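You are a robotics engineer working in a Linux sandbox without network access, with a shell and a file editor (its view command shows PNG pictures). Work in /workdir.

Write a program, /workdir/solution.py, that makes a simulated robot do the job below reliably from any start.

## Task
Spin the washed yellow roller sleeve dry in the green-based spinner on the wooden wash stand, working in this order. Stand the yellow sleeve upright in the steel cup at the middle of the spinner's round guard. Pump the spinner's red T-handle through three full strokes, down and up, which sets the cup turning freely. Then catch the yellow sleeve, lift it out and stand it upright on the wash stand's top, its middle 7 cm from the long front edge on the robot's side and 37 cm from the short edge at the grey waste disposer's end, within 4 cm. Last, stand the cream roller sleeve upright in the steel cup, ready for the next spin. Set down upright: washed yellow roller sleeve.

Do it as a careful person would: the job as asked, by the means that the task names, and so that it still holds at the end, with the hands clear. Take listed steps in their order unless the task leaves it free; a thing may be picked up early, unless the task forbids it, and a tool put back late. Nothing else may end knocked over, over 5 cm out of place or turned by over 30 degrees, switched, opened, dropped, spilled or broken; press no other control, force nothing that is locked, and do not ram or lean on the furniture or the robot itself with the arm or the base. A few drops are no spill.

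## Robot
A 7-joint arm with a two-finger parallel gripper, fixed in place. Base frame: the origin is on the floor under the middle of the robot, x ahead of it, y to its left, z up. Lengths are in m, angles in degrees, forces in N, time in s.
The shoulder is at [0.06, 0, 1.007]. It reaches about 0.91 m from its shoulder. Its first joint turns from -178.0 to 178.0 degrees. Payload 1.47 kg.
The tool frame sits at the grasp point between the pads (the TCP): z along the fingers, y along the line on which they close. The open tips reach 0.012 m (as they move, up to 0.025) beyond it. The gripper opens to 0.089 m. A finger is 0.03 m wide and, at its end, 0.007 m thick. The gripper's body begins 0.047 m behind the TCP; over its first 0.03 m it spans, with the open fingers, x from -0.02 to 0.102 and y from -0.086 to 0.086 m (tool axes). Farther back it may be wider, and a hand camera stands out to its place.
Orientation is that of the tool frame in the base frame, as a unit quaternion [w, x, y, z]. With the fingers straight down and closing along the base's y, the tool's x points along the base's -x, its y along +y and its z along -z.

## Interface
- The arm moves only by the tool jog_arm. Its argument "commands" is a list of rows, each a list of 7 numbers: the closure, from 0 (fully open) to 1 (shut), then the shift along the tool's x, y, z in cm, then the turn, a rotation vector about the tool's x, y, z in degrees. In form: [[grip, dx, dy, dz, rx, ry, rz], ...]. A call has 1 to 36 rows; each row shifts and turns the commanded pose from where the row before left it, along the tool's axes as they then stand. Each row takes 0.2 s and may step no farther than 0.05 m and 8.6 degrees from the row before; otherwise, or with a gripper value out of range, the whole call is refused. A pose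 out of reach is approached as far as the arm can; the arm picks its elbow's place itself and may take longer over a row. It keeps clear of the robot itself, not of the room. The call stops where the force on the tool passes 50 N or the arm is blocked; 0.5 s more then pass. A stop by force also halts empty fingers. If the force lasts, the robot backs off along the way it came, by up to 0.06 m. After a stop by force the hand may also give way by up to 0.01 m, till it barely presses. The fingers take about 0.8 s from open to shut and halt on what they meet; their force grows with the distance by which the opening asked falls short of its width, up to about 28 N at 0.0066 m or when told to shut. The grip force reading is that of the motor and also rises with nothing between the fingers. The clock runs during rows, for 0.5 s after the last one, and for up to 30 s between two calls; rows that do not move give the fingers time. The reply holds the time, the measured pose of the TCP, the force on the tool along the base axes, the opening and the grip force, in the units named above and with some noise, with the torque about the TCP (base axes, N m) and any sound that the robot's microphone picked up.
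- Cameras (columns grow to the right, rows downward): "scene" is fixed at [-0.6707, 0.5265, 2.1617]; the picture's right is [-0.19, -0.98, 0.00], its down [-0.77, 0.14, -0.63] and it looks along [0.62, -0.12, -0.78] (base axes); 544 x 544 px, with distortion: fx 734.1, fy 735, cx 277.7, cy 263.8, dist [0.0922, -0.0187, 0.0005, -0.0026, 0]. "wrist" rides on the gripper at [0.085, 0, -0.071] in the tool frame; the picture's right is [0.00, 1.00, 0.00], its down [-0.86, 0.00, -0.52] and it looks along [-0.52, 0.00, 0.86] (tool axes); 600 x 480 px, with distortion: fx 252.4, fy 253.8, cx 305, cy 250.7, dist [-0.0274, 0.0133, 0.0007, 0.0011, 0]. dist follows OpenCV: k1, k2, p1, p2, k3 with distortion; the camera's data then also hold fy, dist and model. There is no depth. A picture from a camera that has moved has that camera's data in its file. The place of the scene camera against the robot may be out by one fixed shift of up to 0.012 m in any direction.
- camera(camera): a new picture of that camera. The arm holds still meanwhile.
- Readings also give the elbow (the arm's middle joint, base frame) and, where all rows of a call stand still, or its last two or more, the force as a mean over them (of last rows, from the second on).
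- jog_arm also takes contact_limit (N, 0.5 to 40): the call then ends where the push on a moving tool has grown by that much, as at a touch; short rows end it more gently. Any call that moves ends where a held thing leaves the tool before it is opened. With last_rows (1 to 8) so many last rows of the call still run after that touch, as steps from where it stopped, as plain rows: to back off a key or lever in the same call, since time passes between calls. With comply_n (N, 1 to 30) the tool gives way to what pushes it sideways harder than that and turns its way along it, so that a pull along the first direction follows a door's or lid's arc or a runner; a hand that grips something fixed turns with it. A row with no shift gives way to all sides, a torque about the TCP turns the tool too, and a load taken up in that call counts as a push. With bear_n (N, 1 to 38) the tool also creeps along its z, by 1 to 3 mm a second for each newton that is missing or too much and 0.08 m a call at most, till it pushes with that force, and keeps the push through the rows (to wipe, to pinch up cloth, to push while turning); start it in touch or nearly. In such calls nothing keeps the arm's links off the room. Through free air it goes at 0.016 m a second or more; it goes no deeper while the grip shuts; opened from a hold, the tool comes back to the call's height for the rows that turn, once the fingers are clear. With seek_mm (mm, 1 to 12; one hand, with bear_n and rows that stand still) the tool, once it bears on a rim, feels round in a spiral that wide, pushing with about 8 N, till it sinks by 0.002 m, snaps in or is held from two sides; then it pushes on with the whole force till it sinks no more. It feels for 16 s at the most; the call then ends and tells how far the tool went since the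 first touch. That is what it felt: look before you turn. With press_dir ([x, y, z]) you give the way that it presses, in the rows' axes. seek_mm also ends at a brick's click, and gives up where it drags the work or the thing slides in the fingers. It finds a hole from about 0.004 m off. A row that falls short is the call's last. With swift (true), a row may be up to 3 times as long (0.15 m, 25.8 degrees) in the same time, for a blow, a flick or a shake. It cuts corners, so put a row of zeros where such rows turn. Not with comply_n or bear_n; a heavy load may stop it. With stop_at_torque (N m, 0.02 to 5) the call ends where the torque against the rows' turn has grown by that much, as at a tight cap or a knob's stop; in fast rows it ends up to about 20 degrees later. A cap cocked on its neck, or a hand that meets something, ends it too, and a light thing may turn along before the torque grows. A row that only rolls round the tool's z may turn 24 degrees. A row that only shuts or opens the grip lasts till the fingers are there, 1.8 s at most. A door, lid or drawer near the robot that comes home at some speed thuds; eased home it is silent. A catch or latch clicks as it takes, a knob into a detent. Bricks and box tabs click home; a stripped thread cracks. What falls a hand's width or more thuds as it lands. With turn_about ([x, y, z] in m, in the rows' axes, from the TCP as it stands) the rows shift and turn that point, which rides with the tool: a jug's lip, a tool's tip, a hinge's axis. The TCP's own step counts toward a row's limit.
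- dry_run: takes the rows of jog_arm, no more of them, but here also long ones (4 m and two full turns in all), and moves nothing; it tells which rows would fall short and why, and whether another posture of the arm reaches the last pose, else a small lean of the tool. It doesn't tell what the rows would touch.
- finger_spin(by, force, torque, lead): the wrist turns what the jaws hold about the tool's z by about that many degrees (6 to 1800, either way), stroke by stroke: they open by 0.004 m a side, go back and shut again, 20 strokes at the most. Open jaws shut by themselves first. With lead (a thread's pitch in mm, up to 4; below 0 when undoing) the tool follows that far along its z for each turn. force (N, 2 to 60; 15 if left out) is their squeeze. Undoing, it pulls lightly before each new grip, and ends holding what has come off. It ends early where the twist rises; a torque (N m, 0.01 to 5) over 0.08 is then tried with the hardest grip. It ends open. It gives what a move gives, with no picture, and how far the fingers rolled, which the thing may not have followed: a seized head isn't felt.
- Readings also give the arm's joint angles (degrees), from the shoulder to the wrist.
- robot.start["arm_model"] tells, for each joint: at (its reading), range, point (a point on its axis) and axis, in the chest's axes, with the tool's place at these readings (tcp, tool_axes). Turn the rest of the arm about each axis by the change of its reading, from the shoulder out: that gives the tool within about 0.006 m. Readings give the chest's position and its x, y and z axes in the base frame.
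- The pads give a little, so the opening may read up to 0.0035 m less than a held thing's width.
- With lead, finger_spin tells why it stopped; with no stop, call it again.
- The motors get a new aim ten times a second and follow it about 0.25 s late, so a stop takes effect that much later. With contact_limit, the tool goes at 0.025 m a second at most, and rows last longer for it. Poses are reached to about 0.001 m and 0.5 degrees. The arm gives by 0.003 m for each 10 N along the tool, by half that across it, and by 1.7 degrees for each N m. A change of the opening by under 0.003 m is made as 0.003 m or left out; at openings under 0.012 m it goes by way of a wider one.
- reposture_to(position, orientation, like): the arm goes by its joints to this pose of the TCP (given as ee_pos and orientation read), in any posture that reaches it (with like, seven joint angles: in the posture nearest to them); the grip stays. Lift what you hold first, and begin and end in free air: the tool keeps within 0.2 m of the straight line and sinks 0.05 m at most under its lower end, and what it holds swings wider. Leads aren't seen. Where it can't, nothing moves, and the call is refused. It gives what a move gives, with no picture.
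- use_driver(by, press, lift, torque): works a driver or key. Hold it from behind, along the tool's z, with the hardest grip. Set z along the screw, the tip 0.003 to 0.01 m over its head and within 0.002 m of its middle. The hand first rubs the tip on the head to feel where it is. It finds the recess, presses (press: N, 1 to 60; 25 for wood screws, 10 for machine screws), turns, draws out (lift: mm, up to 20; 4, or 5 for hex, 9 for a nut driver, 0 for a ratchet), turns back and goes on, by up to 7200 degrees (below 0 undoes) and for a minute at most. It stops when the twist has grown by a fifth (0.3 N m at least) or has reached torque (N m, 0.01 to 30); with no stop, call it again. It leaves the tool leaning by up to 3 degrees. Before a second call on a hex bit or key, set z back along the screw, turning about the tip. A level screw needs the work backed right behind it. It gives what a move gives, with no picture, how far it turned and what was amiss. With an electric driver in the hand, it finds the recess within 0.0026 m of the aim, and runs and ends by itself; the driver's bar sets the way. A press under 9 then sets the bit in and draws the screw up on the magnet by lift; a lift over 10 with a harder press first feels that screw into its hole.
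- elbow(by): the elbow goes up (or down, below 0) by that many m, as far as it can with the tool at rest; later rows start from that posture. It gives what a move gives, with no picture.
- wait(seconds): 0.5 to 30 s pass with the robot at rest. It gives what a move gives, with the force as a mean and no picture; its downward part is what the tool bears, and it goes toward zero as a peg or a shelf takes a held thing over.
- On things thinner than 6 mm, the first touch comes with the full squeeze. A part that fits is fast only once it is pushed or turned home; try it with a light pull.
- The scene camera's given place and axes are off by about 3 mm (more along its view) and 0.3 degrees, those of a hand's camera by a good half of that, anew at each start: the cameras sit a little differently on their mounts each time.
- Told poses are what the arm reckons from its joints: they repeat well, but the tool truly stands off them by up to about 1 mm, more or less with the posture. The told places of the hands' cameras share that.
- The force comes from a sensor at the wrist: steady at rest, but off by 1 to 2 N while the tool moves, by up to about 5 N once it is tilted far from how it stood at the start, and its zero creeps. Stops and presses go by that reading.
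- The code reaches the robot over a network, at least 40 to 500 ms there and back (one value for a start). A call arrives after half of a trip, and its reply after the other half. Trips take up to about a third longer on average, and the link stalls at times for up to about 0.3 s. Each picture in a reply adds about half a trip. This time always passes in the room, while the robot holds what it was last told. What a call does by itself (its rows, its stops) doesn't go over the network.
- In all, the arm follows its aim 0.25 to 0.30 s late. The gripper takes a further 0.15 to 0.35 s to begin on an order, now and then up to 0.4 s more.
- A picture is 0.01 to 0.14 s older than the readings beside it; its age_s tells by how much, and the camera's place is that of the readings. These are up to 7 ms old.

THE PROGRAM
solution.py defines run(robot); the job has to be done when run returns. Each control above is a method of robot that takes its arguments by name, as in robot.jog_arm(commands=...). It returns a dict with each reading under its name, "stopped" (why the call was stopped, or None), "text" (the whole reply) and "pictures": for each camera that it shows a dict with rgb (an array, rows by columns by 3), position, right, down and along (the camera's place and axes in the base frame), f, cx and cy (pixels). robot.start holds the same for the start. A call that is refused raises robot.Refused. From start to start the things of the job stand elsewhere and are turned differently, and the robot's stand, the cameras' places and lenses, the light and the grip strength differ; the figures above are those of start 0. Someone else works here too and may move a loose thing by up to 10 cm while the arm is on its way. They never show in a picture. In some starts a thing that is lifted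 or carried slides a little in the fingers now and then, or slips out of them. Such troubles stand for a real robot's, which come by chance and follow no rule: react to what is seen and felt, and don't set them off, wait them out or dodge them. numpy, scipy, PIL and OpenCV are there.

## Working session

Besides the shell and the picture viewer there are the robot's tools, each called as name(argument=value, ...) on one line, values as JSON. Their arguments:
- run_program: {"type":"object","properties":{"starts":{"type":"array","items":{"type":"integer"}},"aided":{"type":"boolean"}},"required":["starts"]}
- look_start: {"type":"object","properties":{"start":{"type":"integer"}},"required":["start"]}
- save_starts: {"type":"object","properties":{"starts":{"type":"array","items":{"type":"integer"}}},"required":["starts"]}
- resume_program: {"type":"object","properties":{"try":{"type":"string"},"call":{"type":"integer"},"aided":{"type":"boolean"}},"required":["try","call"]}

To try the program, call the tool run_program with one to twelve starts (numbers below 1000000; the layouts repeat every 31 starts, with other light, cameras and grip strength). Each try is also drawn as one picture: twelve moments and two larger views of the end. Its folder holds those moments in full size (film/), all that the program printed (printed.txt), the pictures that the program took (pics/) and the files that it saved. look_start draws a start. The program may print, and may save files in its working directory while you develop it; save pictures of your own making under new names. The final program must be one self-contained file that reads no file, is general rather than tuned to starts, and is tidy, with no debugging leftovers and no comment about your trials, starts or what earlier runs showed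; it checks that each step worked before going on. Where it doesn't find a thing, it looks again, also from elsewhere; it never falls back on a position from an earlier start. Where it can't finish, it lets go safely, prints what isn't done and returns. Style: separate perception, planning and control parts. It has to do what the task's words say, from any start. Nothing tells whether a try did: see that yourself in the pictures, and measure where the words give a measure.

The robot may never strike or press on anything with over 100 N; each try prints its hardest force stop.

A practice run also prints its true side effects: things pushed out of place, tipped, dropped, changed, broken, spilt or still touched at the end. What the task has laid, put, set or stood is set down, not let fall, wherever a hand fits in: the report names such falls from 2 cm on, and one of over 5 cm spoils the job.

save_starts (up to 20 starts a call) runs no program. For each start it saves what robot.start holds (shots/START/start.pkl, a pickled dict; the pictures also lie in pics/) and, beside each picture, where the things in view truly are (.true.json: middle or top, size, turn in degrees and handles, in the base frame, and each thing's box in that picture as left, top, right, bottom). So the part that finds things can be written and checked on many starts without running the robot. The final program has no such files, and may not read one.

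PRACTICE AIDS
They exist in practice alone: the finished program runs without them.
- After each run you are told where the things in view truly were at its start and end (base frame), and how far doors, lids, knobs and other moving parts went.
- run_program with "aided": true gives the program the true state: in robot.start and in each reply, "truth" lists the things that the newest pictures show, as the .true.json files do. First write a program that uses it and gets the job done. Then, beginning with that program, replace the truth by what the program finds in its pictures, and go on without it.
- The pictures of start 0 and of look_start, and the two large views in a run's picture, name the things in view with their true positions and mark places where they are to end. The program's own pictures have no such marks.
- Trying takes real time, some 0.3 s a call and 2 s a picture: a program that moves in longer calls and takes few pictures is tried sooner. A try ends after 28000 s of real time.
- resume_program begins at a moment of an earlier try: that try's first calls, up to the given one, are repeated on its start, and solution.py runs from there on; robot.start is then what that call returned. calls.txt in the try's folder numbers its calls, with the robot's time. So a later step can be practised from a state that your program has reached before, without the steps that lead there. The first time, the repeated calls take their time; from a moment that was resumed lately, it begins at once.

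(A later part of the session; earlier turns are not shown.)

run_program(starts=[2,5], aided=true)

```text
start 2: the program ran to its end; ended at 97 s after 72 calls; force stops 0; side effects: wet sleeve is still touched; picture: runs/013_start2/film.png
truly, at the start (base frame, m): washed roller sleeve middle [0.474, 0.035, 1.014], turned 60.0 degrees; roller spinner cup top [0.389, 0.332, 0.952], turned -45.0 degrees; roller spinner plunger middle [0.495, 0.226, 1.122], slid to -0.0 (shut 0.0, open 0.08); wash stand top top [0.58, 0.17, 0.9], turned -45.0 degrees; roller sleeve middle [0.262, 0.242, 1.014], turned 57.0 degrees; water heater switch middle [0.475, 0.192, 1.415], turned to -7.0 degrees (shut -7.0, open 7.0); water heater thermostat middle [0.35, 0.307, 1.405], turned to 0.0 degrees (shut 0.0, open 160.0); waste disposer reset button middle [0.682, -0.018, 1.162], slid to -0.0 (shut 0.0, open 0.003)
truly, at the end (base frame, m): washed roller sleeve middle [0.489, 0.072, 1.096], turned -172.0 degrees; roller spinner cup top [0.389, 0.332, 0.952], turned 59.0 degrees; roller spinner plunger middle [0.495, 0.226, 1.122], slid to -0.0 (shut 0.0, open 0.08); roller sleeve middle [0.262, 0.242, 1.014], turned 57.0 degrees; waste disposer reset button middle [0.682, -0.018, 1.162], slid to -0.0 (shut 0.0, open 0.003); water heater switch middle [0.475, 0.192, 1.415], turned to -7.0 degrees (shut -7.0, open 7.0); hex crank wrench middle [0.546, -0.058, 0.907], turned -45.0 degrees; waste disposer shaft middle [0.735, -0.014, 0.986], turned to 0.0 degrees (shut 0.0, open 360.0); roller spinner spindle middle [0.389, 0.332, 0.97], turned to 9103.5 degrees (shut 0.0, open 360.0); water heater thermostat middle [0.35, 0.307, 1.405], turned to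 0.0 degrees (shut 0.0, open 160.0); water heater inlet valve middle [0.503, 0.441, 1.23], turned to 90.0 degrees (shut 90.0, open 0.0); waste disposer switch middle [0.705, -0.151, 0.94], turned to -7.0 degrees (shut -7.0, open 7.0)
truly, parts that move: roller spinner plunger slides from 0 (shut) to 80 (open) mm: -0 at the start, -0 to 72.2 on the way, -0 at the end; water heater switch turns from -7 (shut) to 7 (open) degrees: -7 at the start, -7 to -7 on the way, -7 at the end; water heater thermostat turns from 0 (shut) to 160 (open) degrees: 0 at the start, 0 to 0 on the way, 0 at the end; waste disposer reset button slides from 0 (shut) to 3 (open) mm: -0 at the start, -0 to -0 on the way, -0 at the end; water heater inlet valve turns from 90 (shut) to 0 (open) degrees: 90 at the start, 90 to 90 on the way, 90 at the end; roller spinner spindle turns from 0 (shut) to 360 (open) degrees: 0 at the start, -0.8 to 9103.5 on the way, 9103.5 at the end; waste disposer shaft turns from 0 (shut) to 360 (open) degrees: 0 at the start, 0 to 0 on the way, 0 at the end; waste disposer switch turns from -7 (shut) to 7 (open) degrees: -7 at the start, -7 to -7 on the way, -7 at the end
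63), np.float64(9.66539022843232)) [0, 1]
  to       t 73.5 err [-0.2 -0.7  0.1] 0.3 dq [ 0.  0.  0. -0.  0.  1. -0.] g 1.00 gap 0.0888 F [0.1, -0.1, 0.5] 
   look before yellow [('yellow', [-0.25, -0.021, 1.066], 0), ('cream', [-0.276, -0.174, 1.014], 0)]
   look scene [('yellow', [-0.25, -0.021, 1.066], 0), ('cream', [-0.276, -0.174, 1.014], 0)]
  at       t 76.3 err [-0.2  0.3  0. ] 0.1 dq [ 1. -1. -0. -0. -1.  1.  0.] g 1.00 gap 0.0888 F [-0.5, -0.2, 0.6] 
   look at yellow [('yellow', [-0.25, -0.021, 1.066], 0), ('cream', [-0.276, -0.174, 1.014], 0)]
  gap 0.0433 3.8 78.7
   look gripped yellow [('yellow', [-0.25, -0.021, 1.066], 0), ('cream', [-0.276, -0.174, 1.014], 0)]
  carry    t 80.9 err [ 0.2  0.7 -0.3] 0.2 dq [ 0.  0. -0. -0.  0. -0. -0.] g 1.00 gap 0.0433 F [-0.2, -0.4, -0.3] 
   look carry yellow [('yellow', [-0.25, -0.021, 1.151], 0), ('cream', [-0.276, -0.174, 1.014], 0)]
      in hand [ 0.7  0.1 -0.7] 0.0433
  carry    t 82.8 err [-0.1 -0.3 -0. ] 0.1 dq [-0.  0.  0.  0.  0. -0. -0.] g 1.00 gap 0.0433 F [0.3, -0.1, -0.2] 
   look carry yellow [('yellow', [-0.243, -0.043, 1.177], 0), ('cream', [-0.276, -0.174, 1.014], 0)]
      in hand [ 0.1  0.4 -1. ] 0.0433
  carry    t 85.3 err [-0.1  0.4 -1. ] 0.5 dq [ 0. -0. -0. -0. -1.  0.  0.] g 1.00 gap 0.0433 F [-0.3, -0.7, 0.2] 
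   look carry yellow [('yellow', [-0.366, -0.106, 1.177], 1), ('cream', [-0.276, -0.174, 1.014], 0)]
      in hand [-0.3  0.6  0. ] 0.0433
  carry    t 87.5 err [ 0.8 -0.5  0.9] 0.4 dq [-0. -0.  0.  0. -0. -0. -0.] g 1.00 gap 0.0433 F [0.0, -0.4, 0.0] 
   look carry yellow [('yellow', [-0.366, -0.107, 1.268], 0), ('cream', [-0.276, -0.174, 1.014], 0)]
      in hand [ 0.5  0.3 -0.9] 0.0433
  carry    t 90.8 err [ 0.2  0.1 -0. ] 0.3 dq [-0.  0. -0. -0.  0. -0. -0.] g 1.00 gap 0.0433 F [-0.9, 0.2, -0.3] 
   look carry yellow [('yellow', [-0.161, -0.157, 1.267], 1), ('cream', [-0.276, -0.174, 1.014], 0)]
      in hand [-0.2  0.1 -1. ] 0.0433
  carry    t 93.8 err [-25.4  -3.6  23.9] 1.5 dq [ 1.  0.  6. -1.  6.  3. -1.] g 1.00 gap 0.0428 F [-0.6, 0.0, -0.1] stopped in row 12: the held thing left the tool; the commanded pose is now the measured one
   look carry yellow [('yellow', [0.005, -0.134, 1.096], 0), ('cream', [-0.276, -0.174, 1.014], 0)]
      in hand [ 0.4 -0.  -1.9] 0.0428
   look lost [('yellow', [0.005, -0.134, 1.096], 0), ('cream', [-0.276, -0.174, 1.014], 0)]
   look lost [('yellow', [0.005, -0.134, 1.096], 0), ('cream', [-0.276, -0.174, 1.014], 0)]
NOT DONE lost

start 5: the program ran to its end; ended at 117 s after 90 calls; force stops 0; side effects: roller sleeve is still touched; picture: runs/013_start5/film.png
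truly, at the start (base frame, m): washed roller sleeve middle [0.325, 0.299, 1.014], turned 99.0 degrees; roller spinner cup top [0.247, 0.545, 0.952], turned -45.0 degrees; roller spinner plunger middle [0.353, 0.439, 1.122], slid to -0.0 (shut 0.0, open 0.08); wash stand top top [0.438, 0.382, 0.9], turned -45.0 degrees; roller sleeve middle [0.094, 0.482, 1.014], turned -21.0 degrees; waste disposer reset button middle [0.541, 0.195, 1.162], slid to -0.0 (shut 0.0, open 0.003); water heater switch middle [0.333, 0.404, 1.415], turned to -7.0 degrees (shut -7.0, open 7.0)
truly, at the end (base frame, m): washed roller sleeve middle [0.367, 0.268, 1.014], turned 96.0 degrees; roller spinner plunger middle [0.353, 0.439, 1.122], slid to -0.0 (shut 0.0, open 0.08); wash stand top top [0.438, 0.382, 0.9], turned -45.0 degrees; roller sleeve middle [0.247, 0.544, 1.136], turned -49.0 degrees; water heater inlet valve middle [0.361, 0.654, 1.23], turned to 90.0 degrees (shut 90.0, open 0.0); water heater thermostat middle [0.208, 0.52, 1.405], turned to 0.0 degrees (shut 0.0, open 160.0); roller spinner spindle middle [0.247, 0.545, 0.97], turned to 9006.5 degrees (shut 0.0, open 360.0); water heater switch middle [0.333, 0.404, 1.415], turned to -7.0 degrees (shut -7.0, open 7.0)
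truly, parts that move: roller spinner plunger slides from 0 (shut) to 80 (open) mm: -0 at the start, -0 to 71.3 on the way, -0 at the end; waste disposer reset button slides from 0 (shut) to 3 (open) mm: -0 at the start, -0 to -0 on the way, -0 at the end; water heater switch turns from -7 (shut) to 7 (open) degrees: -7 at the start, -7 to -7 on the way, -7 at the end; water heater thermostat turns from 0 (shut) to 160 (open) degrees: 0 at the start, 0 to 0 on the way, 0 at the end; water heater inlet valve turns from 90 (shut) to 0 (open) degrees: 90 at the start, 90 to 90 on the way, 90 at the end; roller spinner spindle turns from 0 (shut) to 360 (open) degrees: 0 at the start, -1.1 to 9007.9 on the way, 9006.5 at the end; waste disposer shaft turns from 0 (shut) to 360 (open) degrees: 0 at the start, 0 to 0 on the way, 0 at the end; waste disposer switch turns from -7 (shut) to 7 (open) degrees: -7 at the start, -7 to -7 on the way, -7 at the end
.014], 0)]
  gap 0.0888
   look released yellow [('yellow', [0.03, -0.131, 1.014], 0), ('cream', [-0.314, -0.173, 1.014], 0)]
  back     t 96.1 err [-0.3 -0.5  0.3] 0.3 dq [-1. -0.  1.  0.  1. -0. -0.] g 0.99 gap 0.0888 F [-0.2, -0.5, 0.0] 
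   look after yellow [('yellow', [0.03, -0.131, 1.014], 0), ('cream', [-0.314, -0.173, 1.014], 0)]
 plan (1, np.float64(0.9873295391948504), np.float64(6.215029021242728)) [0, 0]
  to       t 99.9 err [-0.1  0.   0.3] 0.3 dq [ 1.  0. -1. -0. -2.  0.  1.] g 1.00 gap 0.0888 F [0.0, -0.1, 0.0] 
   look before cream [('yellow', [0.03, -0.131, 1.014], 0), ('cream', [-0.314, -0.173, 1.014], 0)]
   look scene [('yellow', [0.03, -0.131, 1.014], 0), ('cream', [-0.314, -0.173, 1.014], 0)]
  at       t 102.4 err [ 0.1  0.3 -0.1] 0.3 dq [-1. -0.  1.  0.  0. -1. -0.] g 1.00 gap 0.0888 F [-0.3, -0.2, -0.1] 
   look at cream [('yellow', [0.03, -0.131, 1.014], 0), ('cream', [-0.314, -0.173, 1.014], 0)]
  gap 0.0432 3.7 104.3
   look gripped cream [('yellow', [0.03, -0.131, 1.014], 0), ('cream', [-0.315, -0.172, 1.014], 0)]
  carry    t 107.1 err [-0.7  0.6 -0.6] 0.3 dq [-3.  0.  3.  0.  5. -1. -4.] g 1.00 gap 0.0432 F [-0.3, -0.2, -0.5] 
   look carry cream [('yellow', [0.03, -0.131, 1.014], 0), ('cream', [-0.315, -0.171, 1.176], 1)]
      in hand [-1.1  1.  -1.4] 0.0432
  carry    t 109.8 err [-0.1 -0.5 -0.2] 0.3 dq [ 0.  0.  0. -0. -1.  0.  1.] g 1.00 gap 0.0432 F [-0.1, -0.5, -0.5] 
   look carry cream [('yellow', [0.03, -0.131, 1.014], 0), ('cream', [-0.172, -0.136, 1.177], 1)]
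      in hand [ 0.1  0.8 -0.8] 0.0432
  carry    t 112.2 err [-0.3 -0.3 -0.5] 0.3 dq [ 1.  0. -1.  0. -0. -0. -0.] g 1.00 gap 0.0432 F [0.0, -0.3, -0.6] 
   look carry cream [('yellow', [0.03, -0.131, 1.014], 0), ('cream', [-0.243, -0.052, 1.176], 1)]
      in hand [ 0.6  0.9 -1.5] 0.0432
  carry    t 113.9 err [0.5 0.9 0.5] 0.3 dq [ 1.  0. -0. -0.  1. -0. -1.] g 1.00 gap 0.0432 F [0.1, -0.4, -0.7] 
   look carry cream [('yellow', [0.03, -0.131, 1.014], 0), ('cream', [-0.249, -0.018, 1.151], 1)]
      in hand [ 0.7  0.9 -1.5] 0.0432
  align    t 115.1 err [-0.2 -0.6  0.3] 0.5 dq [-0.  0.  0. -0. -0.  1.  0.] g 1.00 gap 0.0432 F [-0.3, -0.2, -0.4] 
  lower stopped in row 6: the force on the tool changed by as much as was asked; the commanded pose now lies on the row's line, as far along as the tool got [-0.2606 -0.5769 69.6079] [0.0, 0.2, 0.5] 116.8
   look seated cream [('yellow', [0.03, -0.131, 1.014], 0), ('cream', [-0.25, -0.021, 1.136], 1)]
NOT DONE rim
```

```bash
cd /workdir/runs; cut -c1-230 013_start5/printed.txt | head -130
```

```text
 plan (1, np.float64(1.0), np.float64(0.5536143451857631)) [0]
  over     t 2.8 err [0.3 0.1 0.3] 0.2 dq [-1.  1. -0. -0.  1.  0. -0.] g 1.00 gap 0.0888 F [0.0, -0.2, 0.4] 
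   look over [('yellow', [-0.021, -0.139, 1.014], 0), ('cream', [-0.314, -0.173, 1.014], 0)]
 plan (1, np.float64(1.0), np.float64(2.718509693227217)) [1]
  cup      t 5.5 err [-0.4 -0.6  0. ] 0.3 dq [ 2. -0. -0.  0. -1. -0.  1.] g 1.00 gap 0.0888 F [0.3, -0.2, 0.0] 
  cup      t 7.9 err [-0.7 -0.3 -1. ] 0.6 dq [-1.  0.  1. -0.  1. -0. -1.] g 1.00 gap 0.0888 F [-0.1, 0.0, 0.1] 
   look cup [('yellow', [-0.021, -0.139, 1.014], 0), ('cream', [-0.314, -0.173, 1.014], 0)]
 plan (1, np.float64(1.0), np.float64(0.24512055810903507)) [0]
  over2    t 9.9 err [ 0.3 -0.   0.1] 0.4 dq [-0. -0.  0.  0. -0. -0.  0.] g 1.00 gap 0.0888 F [0.2, -0.2, 0.0] 
   look over2 [('yellow', [-0.021, -0.139, 1.014], 0), ('cream', [-0.314, -0.173, 1.014], 0)]
 plan (1, np.float64(0.9983363573775075), np.float64(7.134048558265924)) [0, 0]
  to       t 13.7 err [-0.5 -0.3 -0.2] 0.3 dq [ 1.  0. -0. -0. -1.  1.  1.] g 1.00 gap 0.0888 F [-0.2, -0.1, -0.1] 
   look before yellow [('yellow', [-0.021, -0.139, 1.014], 0), ('cream', [-0.314, -0.173, 1.014], 0)]
   look scene [('yellow', [-0.021, -0.139, 1.014], 0), ('cream', [-0.314, -0.173, 1.014], 0)]
  at       t 16.2 err [-0.3  0.3  0.2] 0.4 dq [ 0.  0. -1. -0. -0. -0.  0.] g 1.00 gap 0.0888 F [-0.1, -0.4, -0.2] 
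   look at yellow [('yellow', [-0.021, -0.139, 1.014], 0), ('cream', [-0.314, -0.173, 1.014], 0)]
  gap 0.0428 3.2 18.1
   look gripped yellow [('yellow', [-0.021, -0.139, 1.014], 0), ('cream', [-0.314, -0.173, 1.014], 0)]
  carry    t 20.9 err [-0.5  0.7 -0.9] 0.2 dq [-0.  0.  0.  0.  0. -0.  0.] g 1.00 gap 0.0428 F [-0.1, -0.2, -0.8] 
   look carry yellow [('yellow', [-0.021, -0.137, 1.176], 0), ('cream', [-0.314, -0.173, 1.014], 0)]
      in hand [ 0.3  0.9 -1.1] 0.0428
  carry    t 23.8 err [-0.2 -0.1 -0.5] 0.5 dq [-0.  0.  0. -0.  0.  0. -1.] g 1.00 gap 0.0428 F [-0.1, -0.4, -0.5] 
   look carry yellow [('yellow', [-0.199, -0.144, 1.176], 1), ('cream', [-0.314, -0.173, 1.014], 0)]
      in hand [ 0.8  1.  -1.5] 0.0428
  carry    t 26.2 err [0.4 0.  0.3] 0.1 dq [-0. -0.  0.  0.  0. -0. -0.] g 1.00 gap 0.0428 F [0.0, -0.2, -0.7] 
   look carry yellow [('yellow', [-0.246, -0.049, 1.178], 0), ('cream', [-0.314, -0.173, 1.014], 0)]
      in hand [ 0.1  1.1 -0.3] 0.0428
  carry    t 28.0 err [-0.6  0.1  0.4] 0.2 dq [-0.  0.  0. -0. -0. -0.  0.] g 1.00 gap 0.0428 F [0.0, -0.3, -0.7] 
   look carry yellow [('yellow', [-0.25, -0.018, 1.151], 0), ('cream', [-0.314, -0.173, 1.014], 0)]
      in hand [ 0.4  1.4 -1.4] 0.0428
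  align    t 29.1 err [-0.  -0.5 -0.5] 0.1 dq [-0. -0.  0.  0. -0. -0.  0.] g 1.00 gap 0.0428 F [0.1, -0.2, -0.4] 
  lower stopped in row 19: the force on the tool changed by as much as was asked; the commanded pose now lies on the row's line, as far along as the tool got [-0.0241 -0.3964 -0.9143] [0.0, -0.7, 0.1] 33.7
   look seated yellow [('yellow', [-0.25, -0.021, 1.066], 0), ('cream', [-0.314, -0.173, 1.014], 0)]
  gap 0.0888
   look released yellow [('yellow', [-0.25, -0.021, 1.066], 0), ('cream', [-0.314, -0.173, 1.014], 0)]
  back     t 38.6 err [ 0.  -0.4 -0.1] 0.1 dq [ 0. -0. -0.  0. -0.  0.  0.] g 1.00 gap 0.0888 F [0.1, -0.4, 0.1] 
   look after yellow [('yellow', [-0.25, -0.021, 1.066], 0), ('cream', [-0.314, -0.173, 1.014], 0)]
 plan (1, np.float64(0.9967702695711113), np.float64(3.171411134740779)) [0]
  to       t 41.3 err [0.5 0.4 0.7] 0.3 dq [-0.  0.  0. -0.  1. -0. -1.] g 1.00 gap 0.0888 F [0.0, -0.4, 0.0] 
   look before handle [('yellow', [-0.25, -0.021, 1.066], 0), ('cream', [-0.314, -0.173, 1.014], 0)]
  at       t 43.5 err [-0.   0.3  0. ] 0.3 dq [-1.  0.  1.  0. -0. -0.  0.] g 1.00 gap 0.0888 F [0.4, -0.2, 0.2] 
  gap 0.026 27.5 [0.1, -0.4, 0.2] [ 0.0312  0.7188 -0.6945]
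  down None [ 0.0001  0.0002 -0.0658] [-0.1, -6.2, 13.5] 46.9
  down stopped in row 5: the force on the tool changed by as much as was asked; the commanded pose now lies on the row's line, as far along as the tool got [ 0.0002  0.0001 -0.0656] [-2.6, -7.1, 13.3] 48.6
   look pushed [('yellow', [-0.25, -0.021, 1.066], 0), ('cream', [-0.314, -0.173, 1.014], 0)]
0.064
  up None [ 0.0002 -0.0001 -0.0051] [-2.9, -5.6, 4.3] 49.9
   look risen [('yellow', [-0.25, -0.02, 1.066], 0), ('cream', [-0.314, -0.173, 1.014], 0)]
0.0039
  down None [ 0.0003 -0.0003 -0.073 ] [-3.5, -7.2, 14.5] 51.3
  down stopped in row 4: the force on the tool changed by as much as was asked; the commanded pose now lies on the row's line, as far along as the tool got [ 0.0003 -0.0003 -0.0666] [-2.3, -6.2, 13.0] 52.6
  up None [ 0.0001 -0.0003 -0.0051] [-2.7, -6.3, 4.1] 53.8
  down None [ 0.0001 -0.0003 -0.0732] [-5.1, -9.8, 14.2] 55.1
  down stopped in row 4: the force on the tool changed by as much as was asked; the commanded pose now lies on the row's line, as far along as the tool got [ 0.0001 -0.0006 -0.0666] [-3.0, -7.1, 13.0] 56.5
  up None [ 0.0001 -0.0006 -0.0055] [-3.2, -5.7, 4.0] 57.7
   look risen [('yellow', [-0.25, -0.021, 1.066], 0), ('cream', [-0.314, -0.173, 1.014], 0)]
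0.002
  back     t 62.7 err [ 0.2  2.7 -4.1] 0.3 dq [-0.  1. -0.  0.  0. -1. -0.] g 1.00 gap 0.0888 F [0.2, -0.4, -0.1] 
   look after handle [('yellow', [-0.25, -0.021, 1.066], 0), ('cream', [-0.314, -0.173, 1.014], 0)]
 plan (1, np.float64(0.9801058344607001), np.float64(8.956903318568898)) [1, 0]
  to       t 67.6 err [-0.1  0.1 -0.2] 0.3 dq [ 0.  0.  0. -0. -0.  0.  0.] g 1.00 gap 0.0888 F [0.5, -0.1, 0.2] 
  to       t 71.2 err [-0.4  1.1  1.4] 0.3 dq [ 1.  0. -1. -0. -1. -0.  1.] g 1.00 gap 0.0888 F [0.0, -0.1, 0.0] 
   look before yellow [('yellow', [-0.25, -0.021, 1.066], 0), ('cream', [-0.314, -0.173, 1.014], 0)]
   look scene [('yellow', [-0.25, -0.021, 1.066], 0), ('cream', [-0.314, -0.173, 1.014], 0)]
  at       t 73.9 err [-0.1  0.3 -0.1] 0.2 dq [-0.  0. -0. -0. -1.  0.  1.] g 1.00 gap 0.0888 F [0.0, -0.2, 0.2] 
   look at yellow [('yellow', [-0.25, -0.021, 1.066], 0), ('cream', [-0.314, -0.173, 1.014], 0)]
  gap 0.0428 2.7 76.1
   look gripped yellow [('yellow', [-0.25, -0.02, 1.066], 0), ('cream', [-0.314, -0.173, 1.014], 0)]
  carry    t 78.2 err [-0.6  0.1 -1.1] 0.1 dq [-0.  0.  0.  0. -1. -0.  1.] g 1.00 gap 0.0428 F [-0.1, -0.1, -0.4] 
   look carry yellow [('yellow', [-0.25, -0.019, 1.15], 0), ('cream', [-0.314, -0.173, 1.014], 0)]
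      in hand [ 0.4  1.2 -0.9] 0.0428
  carry    t 80.0 err [0.3 0.6 0.5] 0.4 dq [ 0.  0. -0. -0.  0.  1. -0.] g 1.00 gap 0.0428 F [0.0, -0.2, -0.5] 
   look carry yellow [('yellow', [-0.241, -0.052, 1.178], 0), ('cream', [-0.314, -0.173, 1.014], 0)]
      in hand [-0.5  1.  -0.5] 0.0428
  carry    t 82.3 err [ 0.3 -0.2 -0.6] 0.4 dq [-1. -0.  1.  0.  2. -0. -1.] g 1.00 gap 0.0428 F [0.3, -0.3, -0.4] 
   look carry yellow [('yellow', [-0.223, -0.154, 1.177], 1), ('cream', [-0.314, -0.173, 1.014], 0)]
      in hand [-0.1  0.7 -0.4] 0.0428
  carry    t 85.9 err [-0.4  0.4  0.6] 0.2 dq [ 1.  0. -0. -0. -1. -0.  1.] g 1.00 gap 0.0428 F [0.1, -0.2, -0.6] 
   look carry yellow [('yellow', [0.03, -0.129, 1.178], 0), ('cream', [-0.314, -0.173, 1.014], 0)]
      in hand [ 0.   0.6 -0.6] 0.0428
  align    t 87.0 err [-0.6  0.1 -0.5] 0.2 dq [-0. -0. -0.  0. -0. -0.  0.] g 1.00 gap 0.0428 F [-0.1, -0.3, -0.3] 
  down     t 89.5 err [ 0.4 -0.7  0.5] 0.4 dq [ 1. -0. -0.  0.  2.  0. -2.] g 1.00 gap 0.0424 F [0.2, -0.3, -0.5] 
  lower stopped in row 6: the force on the tool changed by as much as was asked; the commanded pose now lies on the row's line, as far along as the tool got [ 0.3219 -0.2369  1.2787] [0.0, -0.6, -0.3] 91.4
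   look seated yellow [('yellow', [0.03, -0.13, 1.014], 1), ('cream', [-0.314, -0.173, 1.014], 0)]
  gap 0.0888
   look released yellow [('yellow', [0.03, -0.131, 1.014], 0), ('cream', [-0.314, -0.173, 1.014], 0)]
  back     t 96.1 err [-0.3 -0.5  0.3] 0.3 dq [-1. -0.  1.  0.  1. -0. -0.] g 0.99 gap 0.0888 F [-0.2, -0.5, 0.0] 
   look after yellow [('yellow', [0.03, -0.131, 1.014], 0), ('cream', [-0.314, -0.173, 1.014], 0)]
 plan (1, np.float64(0.9873295391948504), np.float64(6.215029021242728)) [0, 0]
  to       t 99.9 err [-0.1  0.   0.3] 0.3 dq [ 1.  0. -1. -0. -2.  0.  1.] g 1.00 gap 0.0888 F [0.0, -0.1, 0.0] 
   look before cream [('yellow', [0.03, -0.131, 1.014], 0), ('cream', [-0.314, -0.173, 1.014], 0)]
   look scene [('yellow', [0.03, -0.131, 1.014], 0), ('cream', [-0.314, -0.173, 1.014], 0)]
  at       t 102.4 err [ 0.1  0.3 -0.1] 0.3 dq [-1. -0.  1.  0.  0. -1. -0.] g 1.00 gap 0.0888 F [-0.3, -0.2, -0.1] 
   look at cream [('yellow', [0.03, -0.131, 1.014], 0), ('cream', [-0.314, -0.173, 1.014], 0)]
  gap 0.0432 3.7 104.3
   look gripped cream [('yellow', [0.03, -0.131, 1.014], 0), ('cream', [-0.315, -0.172, 1.014], 0)]
  carry    t 107.1 err [-0.7  0.6 -0.6] 0.3 dq [-3.  0.  3.  0.  5. -1. -4.] g 1.00 gap 0.0432 F [-0.3, -0.2, -0.5] 
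   look carry cream [('yellow', [0.03, -0.131, 1.014], 0), ('cream', [-0.315, -0.171, 1.176], 1)]
      in hand [-1.1  1.  -1.4] 0.0432
  carry    t 109.8 err [-0.1 -0.5 -0.2] 0.3 dq [ 0.  0.  0. -0. -1.  0.  1.] g 1.00 gap 0.0432 F [-0.1, -0.5, -0.5] 
   look carry cream [('yellow', [0.03, -0.131, 1.014], 0), ('cream', [-0.172, -0.136, 1.177], 1)]
      in hand [ 0.1  0.8 -0.8] 0.0432
  carry    t 112.2 err [-0.3 -0.3 -0.5] 0.3 dq [ 1.  0. -1.  0. -0. -0. -0.] g 1.00 gap 0.0432 F [0.0, -0.3, -0.6] 
   look carry cream [('yellow', [0.03, -0.131, 1.014], 0), ('cream', [-0.243, -0.052, 1.176], 1)]
      in hand [ 0.6  0.9 -1.5] 0.0432
  carry    t 113.9 err [0.5 0.9 0.5] 0.3 dq [ 1.  0. -0. -0.  1. -0. -1.] g 1.00 gap 0.0432 F [0.1, -0.4, -0.7] 
   look carry cream [('yellow', [0.03, -0.131, 1.014], 0), ('cream', [-0.249, -0.018, 1.151], 1)]
      in hand [ 0.7  0.9 -1.5] 0.0432
  align    t 115.1 err [-0.2 -0.6  0.3] 0.5 dq [-0.  0.  0. -0. -0.  1.  0.] g 1.00 gap 0.0432 F [-0.3, -0.2, -0.4] 
  lower stopped in row 6: the force on the tool changed by as much as was asked; the commanded pose now lies on the row's line, as far along as the tool got [-0.2606 -0.5769 69.6079] [0.0, 0.2, 0.5] 116.8
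   look seated cream [('yellow', [0.03, -0.131, 1.014], 0), ('cream', [-0.25, -0.021, 1.136], 1)]
NOT DONE rim
```

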